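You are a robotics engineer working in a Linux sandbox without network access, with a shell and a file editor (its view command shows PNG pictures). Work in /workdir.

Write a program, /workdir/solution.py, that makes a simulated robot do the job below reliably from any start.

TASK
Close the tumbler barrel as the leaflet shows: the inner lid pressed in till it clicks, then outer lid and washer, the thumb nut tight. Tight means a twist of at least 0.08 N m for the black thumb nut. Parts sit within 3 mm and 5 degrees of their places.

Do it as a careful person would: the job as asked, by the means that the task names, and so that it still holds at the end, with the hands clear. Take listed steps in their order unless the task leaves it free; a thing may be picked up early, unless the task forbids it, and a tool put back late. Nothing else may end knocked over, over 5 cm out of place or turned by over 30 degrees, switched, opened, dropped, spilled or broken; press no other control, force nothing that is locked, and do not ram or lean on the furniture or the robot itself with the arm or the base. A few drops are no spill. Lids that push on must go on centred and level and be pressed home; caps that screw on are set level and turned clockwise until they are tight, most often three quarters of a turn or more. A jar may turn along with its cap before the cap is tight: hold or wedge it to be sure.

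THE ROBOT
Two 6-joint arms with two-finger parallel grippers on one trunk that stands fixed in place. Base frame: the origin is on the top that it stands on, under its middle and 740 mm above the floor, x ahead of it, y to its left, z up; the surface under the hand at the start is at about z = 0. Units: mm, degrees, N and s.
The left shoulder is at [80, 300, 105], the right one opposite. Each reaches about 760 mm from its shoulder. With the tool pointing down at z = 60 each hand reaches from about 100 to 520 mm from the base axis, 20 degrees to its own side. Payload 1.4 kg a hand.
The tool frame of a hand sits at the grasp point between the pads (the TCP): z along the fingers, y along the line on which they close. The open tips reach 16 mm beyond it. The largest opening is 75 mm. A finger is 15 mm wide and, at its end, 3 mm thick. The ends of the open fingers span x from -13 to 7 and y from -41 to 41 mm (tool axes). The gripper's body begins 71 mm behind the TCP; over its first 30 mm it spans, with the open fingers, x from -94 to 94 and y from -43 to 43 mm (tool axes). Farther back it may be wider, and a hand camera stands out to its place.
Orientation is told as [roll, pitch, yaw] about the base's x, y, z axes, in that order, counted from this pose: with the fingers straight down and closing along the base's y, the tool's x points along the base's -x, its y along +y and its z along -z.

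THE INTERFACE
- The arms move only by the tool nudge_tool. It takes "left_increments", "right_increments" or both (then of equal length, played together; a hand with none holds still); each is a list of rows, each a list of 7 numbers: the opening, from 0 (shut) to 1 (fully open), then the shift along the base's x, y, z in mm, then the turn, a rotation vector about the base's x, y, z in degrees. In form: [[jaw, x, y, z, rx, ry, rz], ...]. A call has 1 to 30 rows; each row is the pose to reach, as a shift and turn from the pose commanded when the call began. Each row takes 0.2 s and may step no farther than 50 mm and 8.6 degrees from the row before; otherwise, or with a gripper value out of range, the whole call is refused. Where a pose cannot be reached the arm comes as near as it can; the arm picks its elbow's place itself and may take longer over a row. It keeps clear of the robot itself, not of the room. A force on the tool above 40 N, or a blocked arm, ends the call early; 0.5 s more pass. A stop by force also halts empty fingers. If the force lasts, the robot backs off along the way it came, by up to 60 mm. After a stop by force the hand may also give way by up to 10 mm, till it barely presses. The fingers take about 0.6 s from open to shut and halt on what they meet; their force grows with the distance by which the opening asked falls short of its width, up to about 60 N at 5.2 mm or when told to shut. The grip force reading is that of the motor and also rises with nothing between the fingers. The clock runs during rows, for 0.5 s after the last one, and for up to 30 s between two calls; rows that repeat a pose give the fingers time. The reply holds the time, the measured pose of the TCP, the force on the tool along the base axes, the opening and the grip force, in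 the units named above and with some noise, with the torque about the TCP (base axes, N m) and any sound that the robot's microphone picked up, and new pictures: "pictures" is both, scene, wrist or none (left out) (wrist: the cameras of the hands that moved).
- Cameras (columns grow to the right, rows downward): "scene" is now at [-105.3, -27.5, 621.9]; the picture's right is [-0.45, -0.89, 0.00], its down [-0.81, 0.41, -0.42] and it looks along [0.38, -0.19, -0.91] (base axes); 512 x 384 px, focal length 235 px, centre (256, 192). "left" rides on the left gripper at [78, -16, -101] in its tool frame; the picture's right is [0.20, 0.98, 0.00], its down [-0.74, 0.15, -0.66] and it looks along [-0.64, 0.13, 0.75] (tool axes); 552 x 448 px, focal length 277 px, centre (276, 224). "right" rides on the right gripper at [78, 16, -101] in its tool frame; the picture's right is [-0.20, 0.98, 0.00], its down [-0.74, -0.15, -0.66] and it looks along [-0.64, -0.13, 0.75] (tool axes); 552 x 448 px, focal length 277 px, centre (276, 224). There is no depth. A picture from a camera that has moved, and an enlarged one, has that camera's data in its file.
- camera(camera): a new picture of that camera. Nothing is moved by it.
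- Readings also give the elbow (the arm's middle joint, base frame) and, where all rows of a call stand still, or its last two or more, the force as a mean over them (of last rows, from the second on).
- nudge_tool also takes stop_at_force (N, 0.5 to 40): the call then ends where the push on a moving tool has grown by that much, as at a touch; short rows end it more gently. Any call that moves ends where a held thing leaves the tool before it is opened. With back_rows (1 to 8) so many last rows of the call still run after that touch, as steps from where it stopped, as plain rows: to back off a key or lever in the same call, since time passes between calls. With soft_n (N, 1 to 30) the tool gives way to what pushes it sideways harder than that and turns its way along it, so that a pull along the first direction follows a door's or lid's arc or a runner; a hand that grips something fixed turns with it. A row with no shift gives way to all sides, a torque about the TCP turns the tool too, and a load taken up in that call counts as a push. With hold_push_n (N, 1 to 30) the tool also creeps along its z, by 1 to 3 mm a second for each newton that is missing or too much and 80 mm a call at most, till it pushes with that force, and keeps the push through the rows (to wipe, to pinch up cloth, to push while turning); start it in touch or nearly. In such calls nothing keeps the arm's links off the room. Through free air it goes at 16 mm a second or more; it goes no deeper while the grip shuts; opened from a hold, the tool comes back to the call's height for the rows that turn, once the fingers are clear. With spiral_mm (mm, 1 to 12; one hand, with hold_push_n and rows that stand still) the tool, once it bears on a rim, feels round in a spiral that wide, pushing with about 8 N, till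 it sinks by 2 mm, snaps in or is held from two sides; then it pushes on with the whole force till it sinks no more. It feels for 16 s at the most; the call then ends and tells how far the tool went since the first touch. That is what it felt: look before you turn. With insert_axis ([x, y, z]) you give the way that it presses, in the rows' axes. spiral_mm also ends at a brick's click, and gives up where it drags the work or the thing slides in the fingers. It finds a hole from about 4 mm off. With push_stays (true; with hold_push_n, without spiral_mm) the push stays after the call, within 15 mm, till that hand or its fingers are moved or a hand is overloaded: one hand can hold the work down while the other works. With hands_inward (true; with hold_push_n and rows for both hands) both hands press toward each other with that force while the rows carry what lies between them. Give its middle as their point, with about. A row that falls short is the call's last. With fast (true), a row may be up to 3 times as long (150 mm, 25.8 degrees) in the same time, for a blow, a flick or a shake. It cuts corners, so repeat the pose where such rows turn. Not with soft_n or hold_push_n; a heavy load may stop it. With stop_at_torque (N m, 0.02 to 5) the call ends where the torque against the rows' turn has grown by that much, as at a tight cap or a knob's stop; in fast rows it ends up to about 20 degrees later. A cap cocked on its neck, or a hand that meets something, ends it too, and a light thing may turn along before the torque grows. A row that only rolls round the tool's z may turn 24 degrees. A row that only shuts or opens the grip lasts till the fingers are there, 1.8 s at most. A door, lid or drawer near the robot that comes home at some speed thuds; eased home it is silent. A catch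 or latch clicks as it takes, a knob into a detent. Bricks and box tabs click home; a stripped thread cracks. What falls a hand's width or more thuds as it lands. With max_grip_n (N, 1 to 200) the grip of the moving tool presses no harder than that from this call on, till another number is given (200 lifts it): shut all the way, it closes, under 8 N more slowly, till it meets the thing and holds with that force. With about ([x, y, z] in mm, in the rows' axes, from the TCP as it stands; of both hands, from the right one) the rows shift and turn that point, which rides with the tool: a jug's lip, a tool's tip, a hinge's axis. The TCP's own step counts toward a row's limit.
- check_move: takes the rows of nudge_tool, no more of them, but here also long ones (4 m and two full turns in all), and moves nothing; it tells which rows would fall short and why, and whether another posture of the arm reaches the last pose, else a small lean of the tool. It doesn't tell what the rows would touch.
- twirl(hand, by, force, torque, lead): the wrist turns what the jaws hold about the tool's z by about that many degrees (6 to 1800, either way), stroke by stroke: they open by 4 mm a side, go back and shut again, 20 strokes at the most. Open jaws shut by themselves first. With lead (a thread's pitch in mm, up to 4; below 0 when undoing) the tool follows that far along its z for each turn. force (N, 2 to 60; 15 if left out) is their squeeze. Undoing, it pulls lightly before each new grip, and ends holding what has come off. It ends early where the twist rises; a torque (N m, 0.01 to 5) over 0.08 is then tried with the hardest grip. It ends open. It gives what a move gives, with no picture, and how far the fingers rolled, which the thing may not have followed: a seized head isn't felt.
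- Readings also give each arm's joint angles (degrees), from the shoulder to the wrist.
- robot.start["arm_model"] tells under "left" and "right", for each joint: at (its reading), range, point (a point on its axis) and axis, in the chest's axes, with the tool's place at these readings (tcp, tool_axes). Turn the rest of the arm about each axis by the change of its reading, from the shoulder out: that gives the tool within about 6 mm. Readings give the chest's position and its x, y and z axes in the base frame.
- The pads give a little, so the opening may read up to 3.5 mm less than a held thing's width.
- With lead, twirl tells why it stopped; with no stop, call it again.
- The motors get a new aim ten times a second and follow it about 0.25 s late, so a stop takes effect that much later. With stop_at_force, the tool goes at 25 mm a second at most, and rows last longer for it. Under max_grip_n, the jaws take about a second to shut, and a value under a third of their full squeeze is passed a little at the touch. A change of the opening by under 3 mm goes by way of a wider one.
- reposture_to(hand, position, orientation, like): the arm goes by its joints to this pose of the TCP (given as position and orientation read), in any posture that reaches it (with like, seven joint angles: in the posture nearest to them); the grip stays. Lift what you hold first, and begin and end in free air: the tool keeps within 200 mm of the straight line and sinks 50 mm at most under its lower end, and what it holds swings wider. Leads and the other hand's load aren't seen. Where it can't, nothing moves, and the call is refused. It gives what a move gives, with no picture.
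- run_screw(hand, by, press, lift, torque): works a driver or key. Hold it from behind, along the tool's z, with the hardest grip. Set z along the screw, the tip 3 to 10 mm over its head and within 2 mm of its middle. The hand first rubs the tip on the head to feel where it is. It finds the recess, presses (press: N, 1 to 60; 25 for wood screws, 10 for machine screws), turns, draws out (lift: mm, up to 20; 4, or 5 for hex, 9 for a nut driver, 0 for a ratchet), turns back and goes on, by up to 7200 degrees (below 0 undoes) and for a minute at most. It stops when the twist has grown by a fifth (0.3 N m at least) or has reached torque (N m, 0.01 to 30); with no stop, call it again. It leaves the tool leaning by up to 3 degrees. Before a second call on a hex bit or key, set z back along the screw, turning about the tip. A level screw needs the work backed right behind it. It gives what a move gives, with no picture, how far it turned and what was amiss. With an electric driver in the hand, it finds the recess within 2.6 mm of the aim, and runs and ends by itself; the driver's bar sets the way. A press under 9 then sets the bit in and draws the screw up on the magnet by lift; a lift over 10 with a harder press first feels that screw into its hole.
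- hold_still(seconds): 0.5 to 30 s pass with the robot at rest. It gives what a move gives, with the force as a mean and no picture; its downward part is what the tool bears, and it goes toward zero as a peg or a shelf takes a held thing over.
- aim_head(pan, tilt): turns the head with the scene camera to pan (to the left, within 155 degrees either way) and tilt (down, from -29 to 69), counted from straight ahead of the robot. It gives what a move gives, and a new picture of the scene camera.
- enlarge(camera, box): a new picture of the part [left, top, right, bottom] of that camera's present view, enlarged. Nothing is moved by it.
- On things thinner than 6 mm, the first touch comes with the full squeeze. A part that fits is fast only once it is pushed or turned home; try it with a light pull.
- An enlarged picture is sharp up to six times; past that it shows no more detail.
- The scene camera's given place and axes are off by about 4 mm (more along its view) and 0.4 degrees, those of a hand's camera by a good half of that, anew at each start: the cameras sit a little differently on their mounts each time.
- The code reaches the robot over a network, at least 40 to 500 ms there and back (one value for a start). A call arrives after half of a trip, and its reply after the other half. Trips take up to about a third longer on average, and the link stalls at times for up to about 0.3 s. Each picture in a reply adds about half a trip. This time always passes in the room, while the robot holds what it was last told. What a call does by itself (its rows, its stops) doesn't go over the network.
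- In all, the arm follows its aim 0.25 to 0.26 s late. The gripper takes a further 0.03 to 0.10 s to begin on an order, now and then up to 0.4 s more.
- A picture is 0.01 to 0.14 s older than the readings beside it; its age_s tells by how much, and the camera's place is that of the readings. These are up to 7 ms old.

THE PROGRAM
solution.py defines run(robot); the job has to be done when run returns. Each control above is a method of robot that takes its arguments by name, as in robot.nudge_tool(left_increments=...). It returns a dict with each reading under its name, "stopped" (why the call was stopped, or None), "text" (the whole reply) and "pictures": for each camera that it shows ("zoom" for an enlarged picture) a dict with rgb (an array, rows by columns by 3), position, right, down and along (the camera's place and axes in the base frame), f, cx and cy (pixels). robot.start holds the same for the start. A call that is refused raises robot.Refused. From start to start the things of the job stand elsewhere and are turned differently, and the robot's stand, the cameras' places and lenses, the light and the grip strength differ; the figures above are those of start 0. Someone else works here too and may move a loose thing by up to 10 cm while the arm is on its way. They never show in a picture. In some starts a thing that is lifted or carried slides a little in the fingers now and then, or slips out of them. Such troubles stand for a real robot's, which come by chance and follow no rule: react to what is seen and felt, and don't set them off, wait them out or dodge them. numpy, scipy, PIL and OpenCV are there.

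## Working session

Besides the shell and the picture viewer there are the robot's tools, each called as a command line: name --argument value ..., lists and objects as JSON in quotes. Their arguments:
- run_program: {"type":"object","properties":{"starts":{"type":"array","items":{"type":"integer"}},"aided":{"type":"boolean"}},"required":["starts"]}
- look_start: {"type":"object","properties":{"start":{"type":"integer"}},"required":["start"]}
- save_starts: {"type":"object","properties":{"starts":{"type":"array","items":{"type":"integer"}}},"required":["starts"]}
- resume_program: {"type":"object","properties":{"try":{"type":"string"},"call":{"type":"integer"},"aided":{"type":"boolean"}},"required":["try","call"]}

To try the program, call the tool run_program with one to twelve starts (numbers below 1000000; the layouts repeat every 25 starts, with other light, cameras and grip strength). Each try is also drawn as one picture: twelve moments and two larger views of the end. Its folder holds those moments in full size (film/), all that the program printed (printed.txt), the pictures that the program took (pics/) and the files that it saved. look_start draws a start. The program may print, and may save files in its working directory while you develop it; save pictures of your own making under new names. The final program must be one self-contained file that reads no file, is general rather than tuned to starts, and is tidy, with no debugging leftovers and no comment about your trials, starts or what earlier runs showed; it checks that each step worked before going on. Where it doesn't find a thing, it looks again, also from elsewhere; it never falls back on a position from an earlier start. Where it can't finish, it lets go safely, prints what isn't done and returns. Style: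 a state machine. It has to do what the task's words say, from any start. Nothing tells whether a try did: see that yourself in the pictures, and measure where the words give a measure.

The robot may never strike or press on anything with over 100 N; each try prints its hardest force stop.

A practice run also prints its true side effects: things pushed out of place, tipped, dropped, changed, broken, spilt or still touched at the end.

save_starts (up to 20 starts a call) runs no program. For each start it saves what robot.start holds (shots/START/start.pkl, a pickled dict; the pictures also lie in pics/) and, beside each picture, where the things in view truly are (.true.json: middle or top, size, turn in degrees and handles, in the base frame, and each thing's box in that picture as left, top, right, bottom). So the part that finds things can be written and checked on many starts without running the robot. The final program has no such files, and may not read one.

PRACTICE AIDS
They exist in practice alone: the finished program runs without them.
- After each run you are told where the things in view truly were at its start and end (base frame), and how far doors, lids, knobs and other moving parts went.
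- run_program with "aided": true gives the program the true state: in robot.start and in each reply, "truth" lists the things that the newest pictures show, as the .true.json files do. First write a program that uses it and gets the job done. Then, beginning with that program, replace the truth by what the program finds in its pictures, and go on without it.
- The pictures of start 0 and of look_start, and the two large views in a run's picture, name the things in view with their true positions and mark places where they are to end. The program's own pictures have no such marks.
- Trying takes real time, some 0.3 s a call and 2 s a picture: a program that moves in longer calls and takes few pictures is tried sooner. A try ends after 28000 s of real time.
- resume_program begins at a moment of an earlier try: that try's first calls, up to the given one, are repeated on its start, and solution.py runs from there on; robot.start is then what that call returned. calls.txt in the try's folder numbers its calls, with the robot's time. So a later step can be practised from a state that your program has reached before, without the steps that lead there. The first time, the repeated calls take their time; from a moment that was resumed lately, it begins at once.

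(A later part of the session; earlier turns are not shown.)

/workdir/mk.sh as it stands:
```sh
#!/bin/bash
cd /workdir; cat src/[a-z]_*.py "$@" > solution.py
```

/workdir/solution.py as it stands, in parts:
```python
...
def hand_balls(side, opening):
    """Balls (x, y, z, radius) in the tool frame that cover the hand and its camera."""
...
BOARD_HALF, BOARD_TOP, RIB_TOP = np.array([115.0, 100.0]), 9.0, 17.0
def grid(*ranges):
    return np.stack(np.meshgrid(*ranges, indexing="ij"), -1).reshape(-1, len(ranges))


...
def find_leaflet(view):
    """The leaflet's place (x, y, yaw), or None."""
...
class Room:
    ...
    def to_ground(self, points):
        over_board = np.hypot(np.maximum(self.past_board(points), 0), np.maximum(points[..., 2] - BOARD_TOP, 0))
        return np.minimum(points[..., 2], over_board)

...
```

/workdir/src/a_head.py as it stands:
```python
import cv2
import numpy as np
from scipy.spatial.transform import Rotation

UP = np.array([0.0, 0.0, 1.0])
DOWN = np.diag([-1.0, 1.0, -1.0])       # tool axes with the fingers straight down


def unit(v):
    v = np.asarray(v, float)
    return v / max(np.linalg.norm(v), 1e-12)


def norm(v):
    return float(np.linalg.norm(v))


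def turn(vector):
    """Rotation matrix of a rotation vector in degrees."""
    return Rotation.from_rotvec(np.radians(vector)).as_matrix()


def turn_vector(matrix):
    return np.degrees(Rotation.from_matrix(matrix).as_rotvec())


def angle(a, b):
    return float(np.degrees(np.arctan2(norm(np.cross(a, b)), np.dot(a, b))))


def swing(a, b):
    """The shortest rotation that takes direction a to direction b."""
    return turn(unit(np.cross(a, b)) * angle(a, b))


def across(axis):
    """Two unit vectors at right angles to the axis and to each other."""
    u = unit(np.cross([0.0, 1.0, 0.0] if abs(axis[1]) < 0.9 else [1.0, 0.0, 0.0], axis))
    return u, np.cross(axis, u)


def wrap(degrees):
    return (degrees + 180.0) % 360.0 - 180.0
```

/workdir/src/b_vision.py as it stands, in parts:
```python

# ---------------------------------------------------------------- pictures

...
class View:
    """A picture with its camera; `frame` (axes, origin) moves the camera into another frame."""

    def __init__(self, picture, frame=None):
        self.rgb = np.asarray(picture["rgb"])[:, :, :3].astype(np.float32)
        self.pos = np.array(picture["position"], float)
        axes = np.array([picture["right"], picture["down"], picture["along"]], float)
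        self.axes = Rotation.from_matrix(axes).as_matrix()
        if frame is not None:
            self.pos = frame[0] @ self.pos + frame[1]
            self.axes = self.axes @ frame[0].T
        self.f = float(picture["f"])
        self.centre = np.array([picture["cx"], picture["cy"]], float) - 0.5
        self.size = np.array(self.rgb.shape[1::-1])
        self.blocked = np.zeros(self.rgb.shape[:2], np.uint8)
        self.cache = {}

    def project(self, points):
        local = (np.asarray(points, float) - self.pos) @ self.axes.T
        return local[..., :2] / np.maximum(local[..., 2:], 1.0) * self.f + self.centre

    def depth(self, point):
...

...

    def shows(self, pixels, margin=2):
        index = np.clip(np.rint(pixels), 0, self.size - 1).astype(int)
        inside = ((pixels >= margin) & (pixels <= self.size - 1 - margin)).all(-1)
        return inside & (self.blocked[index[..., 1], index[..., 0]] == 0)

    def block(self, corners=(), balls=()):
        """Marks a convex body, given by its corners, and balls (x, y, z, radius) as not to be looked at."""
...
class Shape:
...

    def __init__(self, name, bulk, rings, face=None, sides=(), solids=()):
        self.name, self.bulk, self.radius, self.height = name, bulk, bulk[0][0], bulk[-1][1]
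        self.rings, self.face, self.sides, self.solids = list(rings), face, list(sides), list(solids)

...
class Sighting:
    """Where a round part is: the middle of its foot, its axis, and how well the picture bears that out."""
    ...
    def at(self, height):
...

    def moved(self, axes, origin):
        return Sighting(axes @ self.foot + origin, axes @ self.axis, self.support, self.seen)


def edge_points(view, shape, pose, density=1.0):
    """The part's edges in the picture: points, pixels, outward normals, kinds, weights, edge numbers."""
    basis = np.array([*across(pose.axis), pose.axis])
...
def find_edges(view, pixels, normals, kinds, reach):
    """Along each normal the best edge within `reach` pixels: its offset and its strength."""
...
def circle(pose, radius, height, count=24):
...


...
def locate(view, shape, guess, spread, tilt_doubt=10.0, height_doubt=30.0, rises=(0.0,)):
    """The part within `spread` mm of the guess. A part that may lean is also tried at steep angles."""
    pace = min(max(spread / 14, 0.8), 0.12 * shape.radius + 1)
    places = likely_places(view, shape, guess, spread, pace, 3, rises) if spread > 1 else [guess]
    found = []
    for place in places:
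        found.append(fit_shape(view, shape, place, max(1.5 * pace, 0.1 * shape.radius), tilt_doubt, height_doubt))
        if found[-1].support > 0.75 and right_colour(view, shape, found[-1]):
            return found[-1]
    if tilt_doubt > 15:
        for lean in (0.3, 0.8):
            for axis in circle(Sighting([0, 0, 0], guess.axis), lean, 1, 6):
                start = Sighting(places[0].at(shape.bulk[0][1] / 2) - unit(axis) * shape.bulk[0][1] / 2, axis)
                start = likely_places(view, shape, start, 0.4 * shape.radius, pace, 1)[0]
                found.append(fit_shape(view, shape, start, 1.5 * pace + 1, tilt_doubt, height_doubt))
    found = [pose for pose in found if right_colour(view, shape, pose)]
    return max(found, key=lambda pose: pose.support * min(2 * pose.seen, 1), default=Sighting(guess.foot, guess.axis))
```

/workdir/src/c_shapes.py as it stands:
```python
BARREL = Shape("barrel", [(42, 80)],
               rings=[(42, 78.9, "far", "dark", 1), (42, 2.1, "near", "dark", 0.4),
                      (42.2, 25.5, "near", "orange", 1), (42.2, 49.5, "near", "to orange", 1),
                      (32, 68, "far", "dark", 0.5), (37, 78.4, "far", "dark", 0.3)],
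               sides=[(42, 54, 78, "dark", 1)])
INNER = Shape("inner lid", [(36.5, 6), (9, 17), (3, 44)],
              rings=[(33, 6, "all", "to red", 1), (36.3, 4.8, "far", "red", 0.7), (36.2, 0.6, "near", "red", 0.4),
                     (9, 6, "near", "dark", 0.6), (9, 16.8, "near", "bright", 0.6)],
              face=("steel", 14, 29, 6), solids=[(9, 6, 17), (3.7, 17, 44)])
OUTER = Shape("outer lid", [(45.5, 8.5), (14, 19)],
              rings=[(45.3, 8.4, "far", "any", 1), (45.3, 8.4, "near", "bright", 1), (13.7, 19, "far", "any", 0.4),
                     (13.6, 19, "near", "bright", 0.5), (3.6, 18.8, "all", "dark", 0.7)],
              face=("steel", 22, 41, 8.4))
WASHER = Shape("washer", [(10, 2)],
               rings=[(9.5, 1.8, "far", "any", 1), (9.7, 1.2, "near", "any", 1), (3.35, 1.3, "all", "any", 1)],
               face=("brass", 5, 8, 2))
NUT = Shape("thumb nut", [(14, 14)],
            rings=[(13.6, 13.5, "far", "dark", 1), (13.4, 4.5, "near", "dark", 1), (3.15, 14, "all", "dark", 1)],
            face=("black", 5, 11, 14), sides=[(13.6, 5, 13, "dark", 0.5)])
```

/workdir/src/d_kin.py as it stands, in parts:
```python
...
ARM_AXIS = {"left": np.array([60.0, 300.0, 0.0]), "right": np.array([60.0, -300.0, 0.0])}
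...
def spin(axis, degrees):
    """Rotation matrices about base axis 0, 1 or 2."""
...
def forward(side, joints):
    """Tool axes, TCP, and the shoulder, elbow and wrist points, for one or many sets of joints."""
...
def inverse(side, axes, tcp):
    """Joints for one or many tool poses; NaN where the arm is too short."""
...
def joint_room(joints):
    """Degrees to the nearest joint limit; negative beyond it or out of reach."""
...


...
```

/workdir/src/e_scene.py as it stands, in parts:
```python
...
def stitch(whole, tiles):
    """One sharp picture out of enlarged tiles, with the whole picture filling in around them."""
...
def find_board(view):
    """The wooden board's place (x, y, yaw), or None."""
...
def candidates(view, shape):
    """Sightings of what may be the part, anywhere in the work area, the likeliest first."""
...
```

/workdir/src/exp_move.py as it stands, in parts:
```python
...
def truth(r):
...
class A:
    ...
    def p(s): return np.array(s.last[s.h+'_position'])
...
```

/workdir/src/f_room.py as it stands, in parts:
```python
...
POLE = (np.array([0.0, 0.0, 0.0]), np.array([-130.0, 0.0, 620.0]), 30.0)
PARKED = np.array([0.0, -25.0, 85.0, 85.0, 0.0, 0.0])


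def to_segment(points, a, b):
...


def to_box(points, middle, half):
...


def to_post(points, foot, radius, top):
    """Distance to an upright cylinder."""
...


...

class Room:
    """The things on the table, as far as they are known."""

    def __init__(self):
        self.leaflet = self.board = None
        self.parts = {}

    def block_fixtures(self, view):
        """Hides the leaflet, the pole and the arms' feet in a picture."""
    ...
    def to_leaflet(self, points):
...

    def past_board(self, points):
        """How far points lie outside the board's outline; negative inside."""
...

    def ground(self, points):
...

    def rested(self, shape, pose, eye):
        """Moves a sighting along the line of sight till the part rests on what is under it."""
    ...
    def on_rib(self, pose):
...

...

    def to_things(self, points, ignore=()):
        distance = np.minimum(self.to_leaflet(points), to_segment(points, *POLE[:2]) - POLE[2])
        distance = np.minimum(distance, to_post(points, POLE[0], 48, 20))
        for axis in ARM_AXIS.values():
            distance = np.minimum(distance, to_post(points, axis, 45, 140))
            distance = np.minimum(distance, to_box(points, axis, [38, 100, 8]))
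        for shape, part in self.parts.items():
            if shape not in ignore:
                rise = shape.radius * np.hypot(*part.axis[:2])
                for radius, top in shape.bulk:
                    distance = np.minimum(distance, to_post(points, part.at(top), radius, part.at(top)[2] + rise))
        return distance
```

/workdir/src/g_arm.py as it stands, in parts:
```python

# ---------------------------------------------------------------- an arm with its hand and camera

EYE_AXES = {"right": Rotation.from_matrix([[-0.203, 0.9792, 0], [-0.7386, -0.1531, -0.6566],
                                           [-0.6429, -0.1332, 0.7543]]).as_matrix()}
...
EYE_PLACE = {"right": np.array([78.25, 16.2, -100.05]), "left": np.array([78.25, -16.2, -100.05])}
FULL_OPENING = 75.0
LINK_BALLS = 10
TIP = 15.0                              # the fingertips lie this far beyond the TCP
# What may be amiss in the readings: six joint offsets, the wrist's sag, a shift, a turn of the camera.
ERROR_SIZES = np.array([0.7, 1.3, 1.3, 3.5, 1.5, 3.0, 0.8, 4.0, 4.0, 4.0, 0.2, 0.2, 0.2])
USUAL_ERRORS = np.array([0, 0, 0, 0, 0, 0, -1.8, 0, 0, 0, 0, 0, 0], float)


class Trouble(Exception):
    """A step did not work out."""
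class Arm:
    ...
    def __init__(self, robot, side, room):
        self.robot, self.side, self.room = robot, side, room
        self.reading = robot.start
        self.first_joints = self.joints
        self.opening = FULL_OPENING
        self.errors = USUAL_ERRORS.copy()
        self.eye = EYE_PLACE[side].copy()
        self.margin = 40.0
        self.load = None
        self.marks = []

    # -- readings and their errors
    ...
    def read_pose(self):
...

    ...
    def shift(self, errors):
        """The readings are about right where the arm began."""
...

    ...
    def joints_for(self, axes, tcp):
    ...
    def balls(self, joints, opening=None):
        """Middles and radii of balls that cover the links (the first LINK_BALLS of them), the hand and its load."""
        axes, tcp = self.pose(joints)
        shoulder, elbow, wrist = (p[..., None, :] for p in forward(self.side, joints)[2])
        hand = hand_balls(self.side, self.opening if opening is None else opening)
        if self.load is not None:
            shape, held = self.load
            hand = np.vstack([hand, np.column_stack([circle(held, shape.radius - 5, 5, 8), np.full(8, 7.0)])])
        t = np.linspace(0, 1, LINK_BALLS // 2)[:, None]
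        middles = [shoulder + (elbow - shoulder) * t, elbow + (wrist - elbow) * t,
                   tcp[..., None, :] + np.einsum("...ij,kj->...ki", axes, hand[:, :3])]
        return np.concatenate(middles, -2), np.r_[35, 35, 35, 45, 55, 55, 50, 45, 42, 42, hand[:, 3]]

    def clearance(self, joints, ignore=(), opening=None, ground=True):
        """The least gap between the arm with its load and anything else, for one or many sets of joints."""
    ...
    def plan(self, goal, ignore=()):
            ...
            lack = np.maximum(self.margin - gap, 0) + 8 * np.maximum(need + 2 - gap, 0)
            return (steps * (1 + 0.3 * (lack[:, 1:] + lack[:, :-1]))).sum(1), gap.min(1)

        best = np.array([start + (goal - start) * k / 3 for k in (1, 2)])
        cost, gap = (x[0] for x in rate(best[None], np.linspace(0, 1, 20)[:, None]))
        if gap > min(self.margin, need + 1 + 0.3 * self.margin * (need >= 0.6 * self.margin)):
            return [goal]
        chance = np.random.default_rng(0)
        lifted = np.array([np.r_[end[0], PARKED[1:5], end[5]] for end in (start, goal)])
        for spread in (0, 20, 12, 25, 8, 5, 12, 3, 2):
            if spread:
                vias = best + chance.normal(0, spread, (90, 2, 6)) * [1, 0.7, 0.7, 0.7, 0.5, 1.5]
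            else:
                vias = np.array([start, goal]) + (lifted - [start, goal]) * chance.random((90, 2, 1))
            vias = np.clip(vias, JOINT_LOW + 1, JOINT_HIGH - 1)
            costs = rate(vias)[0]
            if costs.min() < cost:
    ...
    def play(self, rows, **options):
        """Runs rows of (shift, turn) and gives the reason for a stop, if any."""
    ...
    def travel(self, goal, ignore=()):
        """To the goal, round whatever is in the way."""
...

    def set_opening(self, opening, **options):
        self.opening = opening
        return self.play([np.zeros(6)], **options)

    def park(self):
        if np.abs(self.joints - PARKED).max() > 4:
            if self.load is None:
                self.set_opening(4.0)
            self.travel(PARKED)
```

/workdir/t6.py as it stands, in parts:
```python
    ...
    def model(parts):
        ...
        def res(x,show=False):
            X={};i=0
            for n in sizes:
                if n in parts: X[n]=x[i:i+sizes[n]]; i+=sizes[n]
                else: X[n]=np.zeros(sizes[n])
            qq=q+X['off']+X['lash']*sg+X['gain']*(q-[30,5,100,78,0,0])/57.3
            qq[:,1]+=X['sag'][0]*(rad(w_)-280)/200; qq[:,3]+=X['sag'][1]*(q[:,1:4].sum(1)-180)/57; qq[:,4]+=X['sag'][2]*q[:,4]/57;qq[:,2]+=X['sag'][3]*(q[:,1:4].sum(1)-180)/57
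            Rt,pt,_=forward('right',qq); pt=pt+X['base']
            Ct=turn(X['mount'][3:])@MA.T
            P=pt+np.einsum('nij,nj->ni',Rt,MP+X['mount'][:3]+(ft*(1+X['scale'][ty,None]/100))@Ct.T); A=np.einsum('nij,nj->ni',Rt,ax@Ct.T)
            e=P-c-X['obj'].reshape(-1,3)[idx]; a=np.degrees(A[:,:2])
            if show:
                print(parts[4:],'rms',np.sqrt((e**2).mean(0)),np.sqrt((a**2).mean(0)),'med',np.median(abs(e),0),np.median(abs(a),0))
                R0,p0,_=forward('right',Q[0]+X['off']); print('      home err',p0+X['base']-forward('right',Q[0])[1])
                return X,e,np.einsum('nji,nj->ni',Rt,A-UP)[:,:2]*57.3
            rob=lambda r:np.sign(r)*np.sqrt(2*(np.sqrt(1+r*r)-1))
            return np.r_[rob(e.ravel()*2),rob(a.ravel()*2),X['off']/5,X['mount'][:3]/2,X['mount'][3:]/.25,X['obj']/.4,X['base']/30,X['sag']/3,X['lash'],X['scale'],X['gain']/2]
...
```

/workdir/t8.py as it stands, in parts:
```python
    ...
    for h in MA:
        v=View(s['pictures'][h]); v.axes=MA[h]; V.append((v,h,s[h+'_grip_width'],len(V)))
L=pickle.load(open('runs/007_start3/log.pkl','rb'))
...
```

```bash
cd /workdir && python3 - <<'EOF'
s=open('src/b_vision.py').read()
s=s.replace('''    """A picture with its camera; `frame` (axes, origin) moves the camera into another frame."""

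    def __init__(self, picture, frame=None):''','''    """A picture with its camera."""

    def __init__(self, picture):''').replace('''        if frame is not None:
            self.pos = frame[0] @ self.pos + frame[1]
            self.axes = self.axes @ frame[0].T
''','')
s=s.replace('''        return Sighting(axes @ self.foot + origin, axes @ self.axis, self.support, self.seen)
''','''        return Sighting(axes @ self.foot + origin, axes @ self.axis, self.support, self.seen)

    def within(self, axes, origin):
        return self.moved(axes.T, -axes.T @ origin)
''')
s=s.replace('''    def shows(self''','''    def box(self, point, radius):
        """The part of the picture that holds a ball, or None if it is out of view."""
        pixels = self.project(np.asarray(point) + radius * np.vstack([self.axes, -self.axes]))
        middle = (pixels.min(0) + pixels.max(0)) / 2
        if self.depth(point) < 20 or (middle < 0).any() or (middle > self.size).any():
            return None
        half = self.size * np.clip((np.ptp(pixels, axis=0) / self.size).max(), 1 / 6, 1) / 2
        middle = np.clip(middle, half, self.size - half)
        return [int(round(x)) for x in (*(middle - half), *(middle + half))]

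    def shows(self''')
s=s.replace("self.name, self.bulk, self.radius, self.height = name, bulk, bulk[0][0], bulk[-1][1]","self.name, self.bulk, self.height = name, bulk, bulk[-1][1]\n        self.radius, self.shoulder = bulk[0]")
s=s.replace("shape.bulk[0][1]","shape.shoulder")
open('src/b_vision.py','w').write(s)

s=open('src/f_room.py').read()
s=s.replace("shape.bulk[0][1]","shape.shoulder")
s=s.replace("PARKED = np.array([0.0, -25.0, 85.0, 85.0, 0.0, 0.0])\n","")
s=s.replace('''class Room:''','''class Stay:
    """What is known beforehand about a part for as long as it lies still: its place and lean, and their doubts."""

    def __init__(self, shape, pose, doubt, level):
        self.values = np.r_[pose.at(shape.shoulder), 0, 0]
        self.doubts = np.array([doubt, doubt, 0.4, 0.15, 0.15] if level else [doubt, doubt, 8, 30, 30])


class Room:''')
s=s.replace('''        self.parts = {}
''','''        self.parts, self.stays = {}, {}

    def put(self, shape, pose, doubt=50.0):
        """Notes a new resting place of a part."""
        past = float(self.past_board(pose.foot))
        flat = past < -0.6 * shape.radius - 6 or past > shape.radius + 6
        level = flat and angle(pose.axis, UP) < 5 and abs(pose.foot[2] - self.ground(pose.foot)) < 4
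        if level:
            pose = Sighting([*pose.foot[:2], self.ground(pose.foot)], UP, pose.support)
        self.parts[shape], self.stays[shape] = pose, Stay(shape, pose, doubt, level)
''')
old=s[s.index("    def to_things("):]
new='''    def to_fixtures(self, points):
        distance = np.minimum(self.to_leaflet(points), to_segment(points, *POLE[:2]) - POLE[2])
        distance = np.minimum(distance, to_post(points, POLE[0], 48, 20))
        for axis in ARM_AXIS.values():
            distance = np.minimum(distance, to_post(points, axis, 45, 140))
            distance = np.minimum(distance, to_box(points, axis, [38, 100, 8]))
        return distance

    def to_things(self, points, ignore=()):
        distance = self.to_fixtures(points)
        for shape, part in self.parts.items():
            if shape not in ignore:
                for radius, top in shape.bulk:
                    rise = radius * np.hypot(*part.axis[:2])
                    distance = np.minimum(distance, to_post(points, part.at(top), radius, part.at(top)[2] + rise))
        return distance
'''
s=s.replace(old,new)
open('src/f_room.py','w').write(s)

s=open('src/g_arm.py').read()
a=s.index("EYE_AXES = {"); b=s.index("FULL_OPENING")
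s=s[:a]+s[b:]
s=s.replace("# ---------------------------------------------------------------- an arm with its hand and camera","# ---------------------------------------------------------------- moving an arm")
s=s.replace('''# What may be amiss in the readings: six joint offsets, the wrist's sag, a shift, a turn of the camera.
ERROR_SIZES = np.array([0.7, 1.3, 1.3, 3.5, 1.5, 3.0, 0.8, 4.0, 4.0, 4.0, 0.2, 0.2, 0.2])
USUAL_ERRORS = np.array([0, 0, 0, 0, 0, 0, -1.8, 0, 0, 0, 0, 0, 0], float)
''','''PARKED = {"left": np.array([0.0, -25, 85, 85, 0, -50]), "right": np.array([0.0, -25, 85, 85, 0, 50])}
STIFFNESS = np.array([80.0, 80.0, 80.0, 40.0, 40.0, 15.0])      # of the joints, N m per radian
# What may be amiss in the readings: six joint offsets, the wrist's sag, and a shift.
ERROR_SIZES = np.array([0.7, 1.3, 1.3, 3.5, 1.5, 3.0, 0.8, 4.0, 4.0, 4.0])
USUAL_ERRORS = np.array([0, 0, 0, 0, 0, 0, -1.8, 0, 0, 0])
''')
s=s.replace('''        self.eye = EYE_PLACE[side].copy()
''','').replace('''        self.marks = []
''','''        self.strain = np.zeros(6)
''').replace("PARKED[1:5]","PARKED[self.side][1:5]")
s=s[:s.index("    def set_opening(")]+'''    def set_opening(self, opening, **options):
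        self.opening = opening
        return self.play([np.zeros(6)], **options)

    def park(self):
        if np.abs(self.joints - PARKED[self.side]).max() > 4:
            if self.load is None:
                self.set_opening(4.0)
            self.travel(PARKED[self.side])

    def step_to(self, axes, tcp):
        """The shift and turn of the readings that take the tool to a true pose."""
        joints = self.joints_for(axes, tcp)
        if joint_room(joints) < -3:
            raise Trouble(f"the {self.side} arm does not reach that far")
        (now_axes, now), (then_axes, then, _) = self.read_pose, forward(self.side, joints)
        return np.r_[then - now, turn_vector(then_axes @ now_axes.T)]

    def nudge(self, step, pace=12.0, **options):
        """Changes the command by a short step, in a straight line."""
        count = int(max(norm(step[:3]) / pace, norm(step[3:]) / 5)) + 1
        return self.play([step * min(k / count, 1) for k in range(1, min(count + 2, 31))], **options)

    def move(self, axes, tcp, tolerance=1.5, pace=12.0):
        """In a straight line to a true pose, correcting for friction till it is met."""
        for attempt in range(8):
            step = self.step_to(axes, tcp)
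            if attempt and norm(step[:3]) < tolerance and norm(step[3:]) < max(tolerance, 0.6):
                return
            if attempt > 2 and norm(step[:3]) > 4 + tolerance:
                break
            stopped = self.nudge(step * (0.75 if attempt else 1), pace)
            if stopped:
                raise Trouble(f"the {self.side} arm was stopped: {stopped}")
        if norm(self.pose()[1] - tcp) > 3 + tolerance:
            raise Trouble(f"the {self.side} arm was held up")

    def lower(self, axes, tcp, up, stride=2.5):
        """Step by step down the line through `tcp` along `up`, till there or till the tool bears on something.
        Gives the height that is left. What the command has run ahead is kept as strain."""
        for count in range(40):
            before = self.pose()[1]
            height = (before - tcp) @ up
            if height < 0.3:
                break
            down = min(stride, height + 0.2)
            step = 0.7 * self.step_to(axes, tcp + up * height)
            step[:3] += self.step_to(self.pose()[0], before - up * down)[:3]
            if self.strain.any():
                step = self.step_to(self.pose()[0], before - up * stride)
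            read = self.read_pose[1]
            stopped = self.nudge(step)
            if stopped:
                raise Trouble(f"the {self.side} arm was stopped: {stopped}")
            if (before - self.pose()[1]) @ up > 0.4 * down:
                self.strain[:] = 0
                continue
            self.strain[:3] += step[:3] - (self.read_pose[1] - read)
            if norm(self.strain[:3]) > (3.5 if count > 2 else 6):
                break
        return float((self.pose()[1] - tcp) @ up)

    def lead_for(self, force):
        """How far the command must lie beyond the soft arm's tool for it to push with this force."""
        joints = self.joints
        axes, tcp, _ = forward(self.side, joints)
        levers = (self.pose(joints + 0.01 * np.eye(6))[1] - self.pose(joints)[1]) / np.radians(0.01) / 1000
        lead_axes, lead, _ = forward(self.side, joints + np.degrees(levers @ force / STIFFNESS))
        return np.r_[lead - tcp, turn_vector(lead_axes @ axes.T)]

    def push(self, force, **options):
        """Adds a push to what the tool bears on."""
        step = self.lead_for(force)
        self.strain += step
        return self.nudge(step, 6.0, **options)

    def ease(self):
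        """Takes all push away."""
        if self.strain.any():
            self.nudge(-self.strain, 8.0)
            self.strain[:] = 0
'''
open('src/g_arm.py','w').write(s)
EOF
cat > src/h_hand.py <<'EOF'

# ---------------------------------------------------------------- a hand with its camera

EYE_AXES = {"right": Rotation.from_matrix([[-0.203, 0.9792, 0], [-0.7386, -0.1531, -0.6566],
                                           [-0.6429, -0.1332, 0.7543]]).as_matrix()}
EYE_AXES["left"] = EYE_AXES["right"] * [[-1, 1, -1], [1, -1, 1], [1, -1, 1]]
EYE_PLACE = {"right": np.array([78.25, 16.2, -100.05]), "left": np.array([78.25, -16.2, -100.05])}
# The finger on the side of +y, from its pad: corners of its body, and edges (from, to, outward) that the camera sees.
FINGER = np.array([(x, y, z) for z, back, thick in ((15, -6, 2.5), (-1, -19, 5.5), (-25, -36, 10), (-62, -80, 17))
                   for x in (back, 6.5) for y in (0, thick)], float)
FINGER_EDGES = np.array([[(-18.4, 0, -1), (-8.8, 0, 10), (-1, -1, 1)], [(-4, 0, 14.9), (4, 0, 14.9), (0, 0, 1)],
                         [(6.5, 7.94, -15), (6.5, 3.56, 8), (0, 1, 0)]])
GOOD_FIT = 0.55


class Hand(Arm):
    """An arm that looks at things with its own camera, and learns the errors of its readings from that."""

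    def __init__(self, robot, side, room):
        super().__init__(robot, side, room)
        self.eye = EYE_PLACE[side].copy()
        self.lens = View(robot.start["pictures"][side])
        self.lens.pos, self.lens.axes = EYE_PLACE[side], EYE_AXES[side]
        self.marks = []
        self.ready = False

    def both_fingers(self, points):
        points = points + [0, float(self.read("grip_width")) / 2, 0]
        return points, points * [1, -1, 1]

    def snap(self, point, radius):
        """An enlarged picture of a ball, all in the tool frame, and the joints at which it was taken."""
        box = self.lens.box(point + EYE_PLACE[self.side] - self.eye, radius)
        if box is None:
            return None, None
        view = View(self.robot.enlarge(camera=self.side, box=box)["pictures"]["zoom"])
        axes = view.axes.T @ EYE_AXES[self.side]
        joints = inverse(self.side, axes, view.pos - axes @ EYE_PLACE[self.side])
        view.pos, view.axes = self.eye, EYE_AXES[self.side]
        return view, joints

    def find_eye(self):
        """Measures where the camera sits on the hand, from the edges of the open fingers."""
        view, _ = self.snap(np.array([-5.0, 0.0, 0.0]), 50)
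        view.pos = EYE_PLACE[self.side]
        begin, end, outward = (np.repeat(FINGER_EDGES[:, k], 12, 0) for k in range(3))
        points = begin + (end - begin) * np.tile(np.linspace(0, 1, 12), 3)[:, None]
        points, ahead, outside = (np.vstack(self.both_fingers(points + 0.01 * way)) for way in (0, end - begin, outward))
        scale, kinds = view.scale(points[0]), np.full(len(points), "dark")
        for span in (7, 6, 5, 4, 3, 2, 1.5, 1, 1):
            pixels = view.project(points)
            normals = (view.project(ahead) - pixels)[:, ::-1] * [1, -1]
            normals *= (np.sign((normals * (view.project(outside) - pixels)).sum(1)) / np.hypot(*normals.T))[:, None]
            offset, strength = find_edges(view, pixels, normals, kinds, span * scale)
            jacobian = np.stack([((view.project(points - 0.01 * e) - pixels) * normals).sum(1) for e in np.eye(3)], 1)
            jacobian, offset, change = jacobian * 100 / scale, offset / scale, np.zeros(3)
            for width in (1, 0.5, 0.3, 0.2):
                w = np.clip(strength / 0.2, 0, 1) / (1 + ((offset - jacobian @ change) / (width * span)) ** 2) ** 2
                change = np.linalg.solve((jacobian.T * w) @ jacobian + 0.01 * np.eye(3), (jacobian.T * w) @ offset)
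            view.pos = view.pos + change
        if w.mean() > 0.4 and norm(view.pos - EYE_PLACE[self.side]) < 12:
            self.eye = view.pos
            return True
        return False

    def learn_errors(self):
        """Fits the errors of the readings, so that each part is seen at one place from everywhere."""
        joints, points, directions, doubts = (np.array([mark[k] for mark in self.marks]) for k in range(4))
        stays = [mark[4] for mark in self.marks]
        groups = [(stay, np.array([s is stay for s in stays])) for stay in dict.fromkeys(stays)]

        def misfit(x):
            axes, tcp = self.pose(joints, USUAL_ERRORS + x[:10] * ERROR_SIZES)
            seen = np.hstack([tcp + np.einsum("nij,nj->ni", axes, points),
                              np.degrees(np.einsum("nij,nj->ni", axes[:, :2], directions))])
            parts = [x]
            for stay, rows in groups:
                values = np.vstack([seen[rows], stay.values + np.r_[5 * x[10:], 0, 0, 0]])
                spread = np.vstack([doubts[rows], stay.doubts])
                parts.append(((values - np.average(values, 0, spread ** -2.0)) / spread).ravel())
            return np.concatenate(parts)

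        first = np.r_[(self.errors - USUAL_ERRORS) / ERROR_SIZES, 0, 0]
        self.errors = USUAL_ERRORS + least_squares(misfit, first, loss="soft_l1", f_scale=2).x[:10] * ERROR_SIZES

    def look(self, shape, guess, spread, tilt_doubt=10.0, height_doubt=30.0, rises=(0.0,)):
        """Finds a part near the guess. Gives it in the tool frame, with the joints of that moment."""
        local = guess.within(*self.pose())
        view, joints = self.snap(local.at(shape.shoulder * 0.6), np.hypot(shape.radius, shape.shoulder * 0.4) + spread + 2)
        if view is None:
            return Sighting(local.foot, local.axis), self.joints
        for finger in self.both_fingers(FINGER):
            view.block(finger)
        if self.load is not None and self.load[0] is not shape:
            load, held = self.load
            view.block(np.concatenate([circle(held, load.radius + 0.7, z) for z in (0, load.shoulder)]))
        return locate(view, shape, local, spread, tilt_doubt, height_doubt, rises), joints

    def sight(self, shape, spread):
        """Looks at a part where the room has it, and notes what is seen. Gives the sighting, or None."""
        room = self.room
        guess, stay = room.parts[shape], room.stays[shape]
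        rises = (0.0,) if spread < 12 else (-spread / 2, 0.0, spread / 2)
        seen, joints = self.look(shape, guess, spread, 10 if stay.doubts[3] < 1 else 20, 30, rises)
        if seen.support < GOOD_FIT or seen.seen < 0.55:
            return None
        pose = seen.moved(*self.pose(joints))
        if self.ready and norm(pose.at(shape.shoulder) - guess.at(shape.shoulder)) > 10:
            room.put(shape, pose)
        point = seen.at(shape.shoulder)
        off, lean = norm(point - self.eye) * (0.002 + 0.03 / shape.radius), 0.2 + 20 / shape.radius
        self.marks.append((joints, point, seen.axis, [off, off, off, lean, lean], room.stays[shape]))
        self.learn_errors()
        pose = room.parts[shape] = seen.moved(*self.pose(joints))
        if room.stays[shape].doubts[3] < 1 and shape is not BARREL:
            pose = room.parts[shape] = Sighting(pose.at(shape.shoulder) - UP * shape.shoulder, UP, pose.support)
        return pose

    def in_view(self, joints, shape, pose):
        """Whether the camera would have a free view of a part, for one or many sets of joints."""
        axes, tcp = self.pose(joints)
        rim = np.concatenate([circle(pose, shape.radius, z, 6) for z in (0, shape.shoulder)])
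        local = np.einsum("...ji,...kj->...ki", axes, rim - tcp[..., None, :])
        pixels = self.lens.project(local)
        free = self.lens.shows(pixels, 12).all(-1) & (np.linalg.norm(local - self.eye, axis=-1).max(-1) < 380)
        rays = local - self.eye
        rays /= np.linalg.norm(rays, axis=-1, keepdims=True)
        screens = [(np.array([x, y * (self.opening / 2 + 3), z]), r)
                   for x, z, r in ((0, 10, 6), (-8, -5, 13), (-20, -30, 24)) for y in (1, -1)]
        if self.load is not None:
            screens.append((self.load[1].at(self.load[0].shoulder), self.load[0].radius))
        hidden = np.any([np.linalg.norm(np.cross(rays, p - self.eye), axis=-1) < r for p, r in screens], 0)
        eye, top = (tcp + axes @ self.eye)[..., None, :], pose.at(shape.shoulder + 3)
        line = top + (eye - top) * np.linspace(0.1, 0.8, 8)[:, None]
        steep = (eye - top)[..., 0, :] @ pose.axis > 0.7 * np.linalg.norm(eye - top, axis=-1)[..., 0]
        ignore = (shape, *(s for s, p in self.room.parts.items() if norm((p.foot - pose.foot)[:2]) < 8))
        return free & steep & (hidden.mean(-1) < 0.2) & (self.room.to_things(line, ignore).min(-1) > 0.6 * shape.radius)

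    def viewpoint(self, shape, pose, near=None, unlike=()):
        """Joints from which a part is well seen, near the given ones or unlike some others; None if there are none."""
        chance = np.random.default_rng(len(self.marks))
        count = 5000
        axes = (spin(2, chance.uniform(-180, 180, count)) @ spin(1, chance.uniform(-40, 8, count) * chance.random(count))
                @ spin(0, chance.normal(0, 5, count)) @ DOWN)
        sideways = 30 if self.load is None else 40 + 1.6 * self.load[0].radius
        local = chance.uniform([-50, -sideways, 30], [25, sideways, 190], (count, 3))
        joints = self.joints_for(axes, pose.at(shape.shoulder) - np.einsum("nij,nj->ni", axes, local))
        fits = joint_room(joints) > 2
        joints, local = joints[fits], local[fits]
        if len(joints):
            fits = self.in_view(joints, shape, pose)
            joints, local = joints[fits], local[fits]
        if not len(joints):
            return None
        gap = self.clearance(joints)
        cost = 0.25 * np.linalg.norm(local, axis=1) + 4 * np.maximum(self.margin - gap, 0)
        cost += np.linalg.norm((joints - (self.joints if near is None else near)) * [1, 1, 1, 1, 1, 0.5], axis=1) * (
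            0.1 if near is None else 1.0)
        if len(unlike):
            apart = np.linalg.norm((joints[:, None] - np.array(unlike)) * [1, 0.5, 0.5, 1, 1, 1], axis=2).min(1)
            cost -= np.minimum(apart, 90)
        cost[gap < 0.7 * self.margin] = np.inf
        return joints[cost.argmin()] if np.isfinite(cost.min()) else None

    def get_bearings(self):
        """Learns the camera's place and the arm's errors by looking at the large parts from several sides."""
        self.set_opening(FULL_OPENING)
        eye_known, visited, good = self.find_eye(), [], 0
        large = [shape for shape in (BARREL, INNER, OUTER) if shape in self.room.parts]
        large.sort(key=lambda shape: abs(norm(self.room.parts[shape].foot - ARM_AXIS[self.side]) - 280))
        for shape in large * 3:
            joints = self.viewpoint(shape, self.room.parts[shape], unlike=visited)
            if joints is None:
                continue
            self.travel(joints)
            visited.append(joints)
            eye_known = eye_known or self.find_eye()
            others = [s for s in large if s is not shape and self.in_view(self.joints, s, self.room.parts[s])]
            sighted = [self.sight(s, 15 if len(self.marks) > 1 else 45) for s in [shape] + others[:1] if eye_known]
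            good += any(sighted)
            self.margin = (40.0, 30.0, 22.0, 18.0)[good]
            if good == 3:
                self.ready = True
                return
        raise Trouble(f"the {self.side} hand's camera does not find the parts")
EOF
sed -i 's/^from scipy.spatial.transform import Rotation/from scipy.optimize import least_squares\nfrom scipy.spatial.transform import Rotation/' src/a_head.py; mv src/exp_base.py src/exp_move.py v/
```

```text
(no output)
```

```bash
cd /workdir && python3 - <<'EOF'
s=open('src/h_hand.py').read()
s=s.replace("USUAL_ERRORS + x[:10] * ERROR_SIZES","USUAL_ERRORS + x * ERROR_SIZES").replace("stay.values + np.r_[5 * x[10:], 0, 0, 0]","stay.values")
s=s.replace("first = np.r_[(self.errors - USUAL_ERRORS) / ERROR_SIZES, 0, 0]","first = (self.errors - USUAL_ERRORS) / ERROR_SIZES").replace(".x[:10] * ERROR_SIZES",".x * ERROR_SIZES")
s+='''
    # -- taking and placing

    def rate_stances(self, shape, held, target, yaws, rises, ignore=()):
        """Merit of bringing a part, held like that, to the target at each yaw; -inf where it cannot be done."""
        axes, tcp = stance(held, target, yaws)
        joints = self.joints_for(axes, tcp + np.multiply.outer(rises, target.axis)[:, None])
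        opening = shape.grip.width + PLAY
        room = joint_room(joints).min(0)
        gap = self.clearance(joints, (shape, *ignore), opening, ground=False).min(0)
        tips = np.vstack([(FINGER[:8] + [0, y / 2, 0]) * [1, side, 1] for side in (1, -1) for y in (opening, shape.grip.width)])
        ground = self.room.to_ground(tcp[:, None] + tips @ axes.transpose(0, 2, 1)).min(1)
        merit = (np.minimum(room, 12) + np.minimum(gap, 25) + 4 * np.minimum(ground, 3)
                 - 0.04 * np.abs(joints[0, :, 5]) - 0.1 * np.abs(joints[0, :, 4]))
        return np.where((room > 0) & (gap > 1) & (ground > 0.2), merit, -np.inf)

    def best_yaw(self, shape, held, target, rises, ignore=()):
        """The best yaw for a stance and its merit."""
        yaws = np.arange(-180, 180, 6.0)
        merits = self.rate_stances(shape, held, target, yaws, rises, ignore)
        if shape is WASHER and self.room.on_rib(target) and target.foot[2] < 2 * RIB_TOP:
            askew = np.abs(wrap(2 * (yaws + 90 - self.room.board[2])) / 2)
            merits = np.where(askew < 25, merits - 0.6 * askew, -np.inf)
        return yaws[merits.argmax()], merits.max()

    def grip(self, shape):
        """Shuts the fingers; tells whether they hold something as wide as the part's grip."""
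        self.set_opening(0.0, max_grip_n=shape.grip.force)
        return self.holds(shape)

    def holds(self, shape):
        return -4.5 < self.read("grip_width") - shape.grip.width < 2.5

    def check_load(self, spread=4.0):
        """Measures how the part sits in the fingers."""
        shape, held = self.load
        if self.holds(shape):
            seen, _ = self.look(shape, held, spread)
            if seen.support > GOOD_FIT:
                self.load = shape, seen
                return seen
        raise Trouble(f"the {shape.name} is not in the hand as it should be")


PLAY = 20.0                             # how much wider than a part the fingers open


def nominal_hold(shape, tilt):
    """A part in the tool frame, when the fingers take it while they lean outward by `tilt`."""
    sin, cos = np.sin(np.radians(tilt)), np.cos(np.radians(tilt))
    axis = np.array([-sin, 0, -cos])
    return Sighting(UP * (TIP - 4) - axis * (shape.grip.tips + 4 * cos + 5 * abs(sin)), axis)


def stance(held, target, yaw):
    """The tool's axes and TCP that put a part, held like that, at the target."""
    axes = swing(UP, target.axis) @ spin(2, yaw) @ swing(DOWN @ held.axis, UP) @ DOWN
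    return axes, target.foot - axes @ held.foot
'''
s=s.replace("        self.opening = opening\n","        self.opening = opening\n")
open('src/h_hand.py','w').write(s)
s=open('src/g_arm.py').read()
s=s.replace("0.8, 4.0, 4.0, 4.0])","0.8, 7.0, 7.0, 4.0])")
s=s.replace("hand = hand_balls(self.side, self.opening if opening is None else opening)","hand = hand_balls(self.side, opening or max(self.opening, float(self.read(\"grip_width\"))))")
open('src/g_arm.py','w').write(s)
s=open('src/b_vision.py').read()
s=s.replace("face=None, sides=(), solids=()):","face=None, sides=(), solids=(), grip=None):").replace("self.radius, self.shoulder = bulk[0]","(self.radius, self.shoulder), self.grip = bulk[0], grip")
open('src/b_vision.py','w').write(s)
s=open('src/c_shapes.py').read()
s=s.replace("(3.7, 17, 44)])","(3.7, 17, 44)], grip=Grip(18, 7.5, 55, 40))").replace("22, 41, 8.4))","22, 41, 8.4), grip=Grip(28, 10, 40, 40))").replace('("brass", 5, 8, 2))','("brass", 5, 8, 2), grip=Grip(19.5, -2.5, 35, 25))').replace('(13.6, 5, 13, "dark", 0.5)])','(13.6, 5, 13, "dark", 0.5)], grip=Grip(27.5, 4.5, 40, 40))')
s='''
# How a part is taken: its width there, the height of the fingertips, of the approach above that, and the squeeze.
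Grip = namedtuple("Grip", "width tips rise force")'''+s
open('src/c_shapes.py','w').write(s)
s=open('src/a_head.py').read()
s="from collections import namedtuple\n\n"+s
open('src/a_head.py','w').write(s)
EOF
cat > src/i_job.py <<'EOF'

# ---------------------------------------------------------------- the job

class Job:
    def __init__(self, robot):
        self.robot, self.room = robot, Room()
        self.hands = {side: Hand(robot, side, self.room) for side in ARM_AXIS}

    def head_view(self, pan, tilt):
        """A sharp picture of the work area, with the robot and the leaflet hidden."""
        whole = self.robot.aim_head(pan=pan, tilt=tilt)["pictures"]["scene"]
        view = View(whole)
        pixels = np.clip(view.project(grid([-70, 300, 660], [-550, 340], [0])), 0, view.size)
        tile = np.ceil((np.ptp(pixels, axis=0) / view.size).max() * view.size[0] / 8) * np.array([4, 3])
        corner = np.clip(np.rint((pixels.min(0) + pixels.max(0)) / 2 - tile), 0, view.size - 2 * tile)
        boxes = [[int(x) for x in (*(corner + tile * k), *(corner + tile * (k + 1)))] for k in grid([0, 1], [0, 1])]
        return self.tidied(stitch(whole, [self.robot.enlarge(camera="scene", box=box)["pictures"]["zoom"] for box in boxes])), view

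    def tidied(self, view):
        self.room.block_fixtures(view)
        for hand in self.hands.values():
            view.block(balls=np.column_stack(hand.balls(hand.joints)))
        return view

    def survey(self):
        room = self.room
        view, whole = self.head_view(-15, 60)
        room.board = find_board(view)
        for shape in (BARREL, INNER, OUTER, NUT, WASHER):
            for pose in [p for p in candidates(view, shape) if room.to_fixtures(p.at(10)) > 0][:3]:
                if pose.support < 0.72 or pose.seen < 0.8:
                    box = whole.box(pose.at(shape.shoulder / 2), shape.radius + 35)
                    close = self.tidied(View(self.robot.enlarge(camera="scene", box=box)["pictures"]["zoom"]))
                    pose = locate(close, shape, pose, 25, 0.3 if shape is BARREL else 20, 8)
                if pose.support > GOOD_FIT and pose.seen > 0.5:
                    room.put(shape, room.rested(shape, pose, view.pos), 3.0)
                    view.block(np.concatenate([circle(pose, shape.radius + 2, z) for z in (0, shape.shoulder)]))
                    break

    def pick(self, hand, shape, tilt):
        room, hold, rise = self.room, nominal_hold(shape, tilt), shape.grip.rise
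        hand.set_opening(shape.grip.width + PLAY)
        part = room.parts[shape]
        yaw, _ = hand.best_yaw(shape, hold, part, [0, rise])
        axes, tcp = stance(hold, part, yaw)
        hand.travel(hand.joints_for(axes, tcp + part.axis * rise))
        for height, spread in ((14, 15), (4, 4)):
            part = hand.sight(shape, spread)
            if part is None:
                raise Trouble(f"the {shape.name} is not where it was")
            axes, tcp = stance(hold, part, yaw)
            hand.move(axes, tcp + part.axis * height, 0.25 * height)
        hand.lower(axes, tcp, part.axis)
        hand.ease()
        held = part.within(*hand.pose())
        if not hand.grip(shape):
            raise Trouble(f"the fingers missed the {shape.name}")
        hand.load = shape, held
        del room.parts[shape]
        hand.move(axes, tcp + UP * 35, 4)
        hand.check_load()
EOF
cat > devtools.py <<'EOF'

import pickle,time,traceback
LOGF=open('log.txt','w'); CALLS=[]; LOOKS=[]; ROB=[None]
np.set_printoptions(precision=2,suppress=True,linewidth=200)
def P(*a): print(f'[{len(CALLS)}]',*a,file=LOGF); LOGF.flush()
class Spy:
    def __init__(s,robot): s._r=robot; s.start=robot.start; s.Refused=robot.Refused; s.truth={}; ROB[0]=s
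    def __getattr__(s,n):
        if n.startswith('_'): raise AttributeError(n)
        f=getattr(s._r,n)
        def g(**k):
            r=f(**k); CALLS.append((n,k,{a:b for a,b in r.items() if a!='pictures'}))
            for o in r.get('truth') or []: s.truth[o['name']]=o
            if r.get('stopped'): P('STOP',r['stopped'][:200])
            extra=[l for l in r.get('text','').split('\n') if any(w in l.lower() for w in('sound','click','thud','crack'))]
            if extra: P('SOUND',extra)
            return r
        return g
_locate=locate
def locate(view,shape,guess,*a,**k):
    p=_locate(view,shape,guess,*a,**k)
    if view.size[0]<600:
        LOOKS.append(dict(call=len(CALLS),name=shape.name,jpg=cv2.imencode('.png',view.rgb.astype(np.uint8))[1],pos=view.pos,axes=view.axes,f=view.f,centre=view.centre,blocked=np.packbits(view.blocked),guess=(guess.foot,guess.axis),args=a,fit=(p.foot,p.axis,p.support,p.seen)))
        P(' look',len(LOOKS)-1,shape.name,'foot',p.foot,'off',p.foot-guess.foot,f'tilt {angle(p.axis,guess.axis):.1f} sup {p.support:.2f} seen {p.seen:.2f}')
    return p
def dump():
    pickle.dump(dict(calls=CALLS,looks=LOOKS),open('log.pkl','wb'))
def T(name):
    o=ROB[0].truth.get(name); return o and (o['centre'],o['yaw'],o['tilt'],o['foot_top_z'])
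EOF
cat > exp.py <<'EOF'
def S(h,t):
    a,p=h.pose(); P(t,'tcp',p,'F',h.read('ft_force'),h.reading.get(h.side+'_mean force',''),'M',h.read('ft_torque'),'w',h.read('grip_width'),'strain',h.strain[:3])
def bring(job,h,shape,hover,seat):
    room=job.room; B=room.parts[BARREL]; held=h.load[1]
    tg=Sighting(B.at(seat)); yaw,m=h.best_yaw(shape,held,tg,[0,hover-seat],(BARREL,)); P('yaw',yaw,m)
    axes,tcp=stance(held,tg,yaw); q=h.joints_for(axes,tcp+UP*(hover-seat)); P('q',q)
    return yaw,q
def main(robot):
    job=Job(robot); room=job.room
    room.leaflet=find_leaflet(View(robot.start['pictures']['scene']))
    for h in job.hands.values(): h.park()
    job.survey(); P({s.name:p.foot for s,p in room.parts.items()})
    h=job.hands['right']; h.get_bearings(); P('eye',h.eye-EYE_PLACE['right'],'err',h.errors)
    job.pick(h,INNER,0); S(h,'picked')
    yaw,q=bring(job,h,INNER,100,68)
    h.travel(h.viewpoint(BARREL,room.parts[BARREL],near=q)); B=h.sight(BARREL,15); P('B',B.foot,B.axis,T('tumbler barrel'))
    h.travel(q); held=h.check_load()
    seen,j=h.look(BARREL,Sighting(B.foot),3,0.1,0.1); P('partial',seen.moved(*h.pose(j)).foot-B.foot)
    axes,tcp=stance(held,Sighting(B.at(68)),yaw); h.move(axes,tcp+UP*16,.6); S(h,'over')
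    left=h.lower(axes,tcp-UP*3,UP)-3; S(h,f'lowered {left:.1f}'); h.check_load()
    for k in range(8):
        h.push(-UP*4); S(h,f'push {k}')
        if 'click' in h.reading['text']: break
    P(T('inner lid'),h.load[1].moved(*h.pose()).foot-B.foot)
    h.ease(); S(h,'eased'); P(h.check_load().moved(*h.pose()).foot-B.foot)
    h.set_opening(36); held=h.load[1]; h.load=None; lid=held.moved(*h.pose()); a,p=h.pose(); h.move(a,p+UP*50,2); S(h,'up')
    seen,j=h.look(INNER,lid,4); P('lid',seen.moved(*h.pose(j)).foot-B.foot); seen,j=h.look(BARREL,B,4); P('barrel',seen.moved(*h.pose(j)).foot-B.foot,T('inner lid'))
    BARREL.bulk=[(42,80),(9,85),(3,112)]; room.put(BARREL,seen.moved(*h.pose(j)))
    for shape,seat in ((OUTER,75),(WASHER,94),(NUT,96)):
        job.pick(h,shape,0); S(h,'picked '+shape.name)
        yaw,q=bring(job,h,shape,132,seat)
        if shape is OUTER:
            h.travel(h.viewpoint(BARREL,room.parts[BARREL],near=q)); B=Sighting(room.parts[BARREL].foot)
            seen,j=h.look(BARREL,B,6); P('barrel',seen.moved(*h.pose(j)).foot-B.foot)
            seen,j=h.look(INNER,Sighting(B.at(68)),4); lid=seen.moved(*h.pose(j)); P('lid',lid.foot-B.foot,lid.axis); top=lid.at(6)
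        h.travel(q); held=h.check_load()
        if shape is OUTER:
            seen,j=h.look(BARREL,B,3,0.1,0.1); P('partial',seen.moved(*h.pose(j)).foot-B.foot); top[2]=74
        else:
            seen,j=h.look(OUTER,Sighting(B.at(75)),6); lid=seen.moved(*h.pose(j)); P('lid',lid.foot-B.foot,lid.axis); top=lid.at(12)
            h.look(WASHER,Sighting(lid.at(19+8)),10)
        tg=Sighting([*top[:2],B.foot[2]+seat])
        axes,tcp=stance(held,tg,yaw); h.move(axes,tcp+UP*(117-seat),.5); S(h,'over'); h.check_load()
        left=h.lower(axes,tcp-UP*4,UP)-4; S(h,f'lowered {left:.1f}'); P(h.check_load().moved(*h.pose()).foot-B.foot)
        if shape is NUT: break
        h.ease(); h.set_opening(shape.grip.width+16); held=h.load[1]; h.load=None; lid=held.moved(*h.pose()); a,p=h.pose(); h.move(a,np.r_[p[:2],140],2); S(h,'up')
        seen,j=h.look(shape,lid,5); P('part',seen.moved(*h.pose(j)).foot-B.foot,T('outer lid'),T('brass washer'))
        BARREL.bulk=[(46,84),(14,96),(3,112)]
    P('ERR',h.errors,T('black thumb nut'))
    job.robot=None
    for x in job.hands.values(): x.robot=None
    pickle.dump(dict(errors=h.errors,eye=h.eye,first=h.first_joints,held=(h.load[1].foot,h.load[1].axis),B=B.foot,yaw=yaw,leaflet=room.leaflet,strain=h.strain),open('state.pkl','wb'))
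def run(robot):
    try: main(Spy(robot))
    except Exception: P(traceback.format_exc()[-900:]); print('EXC')
    dump()
EOF
./mk.sh devtools.py exp.py; python3 -m pyflakes solution.py 2>&1 | head
```

```text
python3.13: No module named pyflakes
```

run_program --starts '[3,14]' --aided true

```text
start 3: the program ran to its end; ended at 63 s after 40 calls; force stops 0; side effects: barrel seal is still touched; picture: runs/010_start3/film.png
truly, at the start (base frame, mm): tumbler barrel middle [126.0, -47.0, 40.0], turned -113.0 degrees; outer lid middle [297.0, -297.0, 19.0], turned -64.0 degrees; brass washer middle [227.0, -254.0, 18.0], turned 123.0 degrees; inner lid middle [284.0, -166.0, 31.0], turned 135.0 degrees; black thumb nut middle [432.0, -414.0, 7.0], turned -79.0 degrees; lid board middle [300.0, -266.0, 9.0], turned -57.0 degrees; tumbler barrel leaflet middle [386.0, 11.0, 133.0], turned -51.0 degrees; purple display cloth middle [769.0, -435.0, 16.0], its own corners [[742.0, -444.0, 1.0], [823.0, -519.0, 1.0], [773.0, -512.0, 3.0], [800.0, -359.0, 1.0]], 31% lying open; yellow dusting cloth middle [654.0, -635.0, 21.0], its own corners [[682.0, -577.0, 1.0], [717.0, -674.0, 1.0], [644.0, -680.0, 1.0], [579.0, -561.0, 1.0]], 22% lying open
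truly, at the end (base frame, mm): tumbler barrel middle [126.0, -47.0, 40.0], turned -113.0 degrees; outer lid middle [297.0, -297.0, 19.0], turned -64.0 degrees; brass washer middle [227.0, -254.0, 18.0], turned 123.0 degrees; inner lid middle [284.0, -167.0, 66.0], turned 135.0 degrees; black thumb nut middle [432.0, -414.0, 7.0], turned -79.0 degrees; lid board middle [300.0, -266.0, 9.0], turned -57.0 degrees; tumbler barrel leaflet middle [386.0, 11.0, 133.0], turned -51.0 degrees
EXC

start 14: the program ran to its end; ended at 58 s after 32 calls; force stops 0; side effects: barrel seal is still touched; picture: runs/010_start14/film.png
truly, at the start (base frame, mm): tumbler barrel middle [89.0, -88.0, 40.0], turned -73.0 degrees; outer lid middle [404.0, -337.0, 19.0], turned -27.0 degrees; brass washer middle [226.0, -313.0, 18.0], turned 139.0 degrees; inner lid middle [304.0, -214.0, 31.0], turned -75.0 degrees; black thumb nut middle [321.0, -400.0, 16.0], turned 101.0 degrees; lid board middle [300.0, -305.0, 9.0], turned -41.0 degrees; tumbler barrel leaflet middle [379.0, -25.0, 133.0], turned -46.0 degrees; purple display cloth middle [769.0, -435.0, 16.0], its own corners [[742.0, -444.0, 1.0], [823.0, -519.0, 1.0], [773.0, -512.0, 3.0], [800.0, -359.0, 1.0]], 31% lying open; yellow dusting cloth middle [654.0, -635.0, 21.0], its own corners [[682.0, -577.0, 1.0], [717.0, -674.0, 1.0], [644.0, -680.0, 1.0], [579.0, -561.0, 1.0]], 22% lying open
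truly, at the end (base frame, mm): tumbler barrel middle [89.0, -88.0, 40.0], turned -73.0 degrees; outer lid middle [404.0, -337.0, 19.0], turned -27.0 degrees; brass washer middle [226.0, -313.0, 18.0], turned 139.0 degrees; inner lid middle [304.0, -214.0, 66.0], turned -76.0 degrees; black thumb nut middle [321.0, -400.0, 16.0], turned 101.0 degrees; lid board middle [300.0, -305.0, 9.0], turned -41.0 degrees; tumbler barrel leaflet middle [379.0, -25.0, 133.0], turned -46.0 degrees
EXC
```

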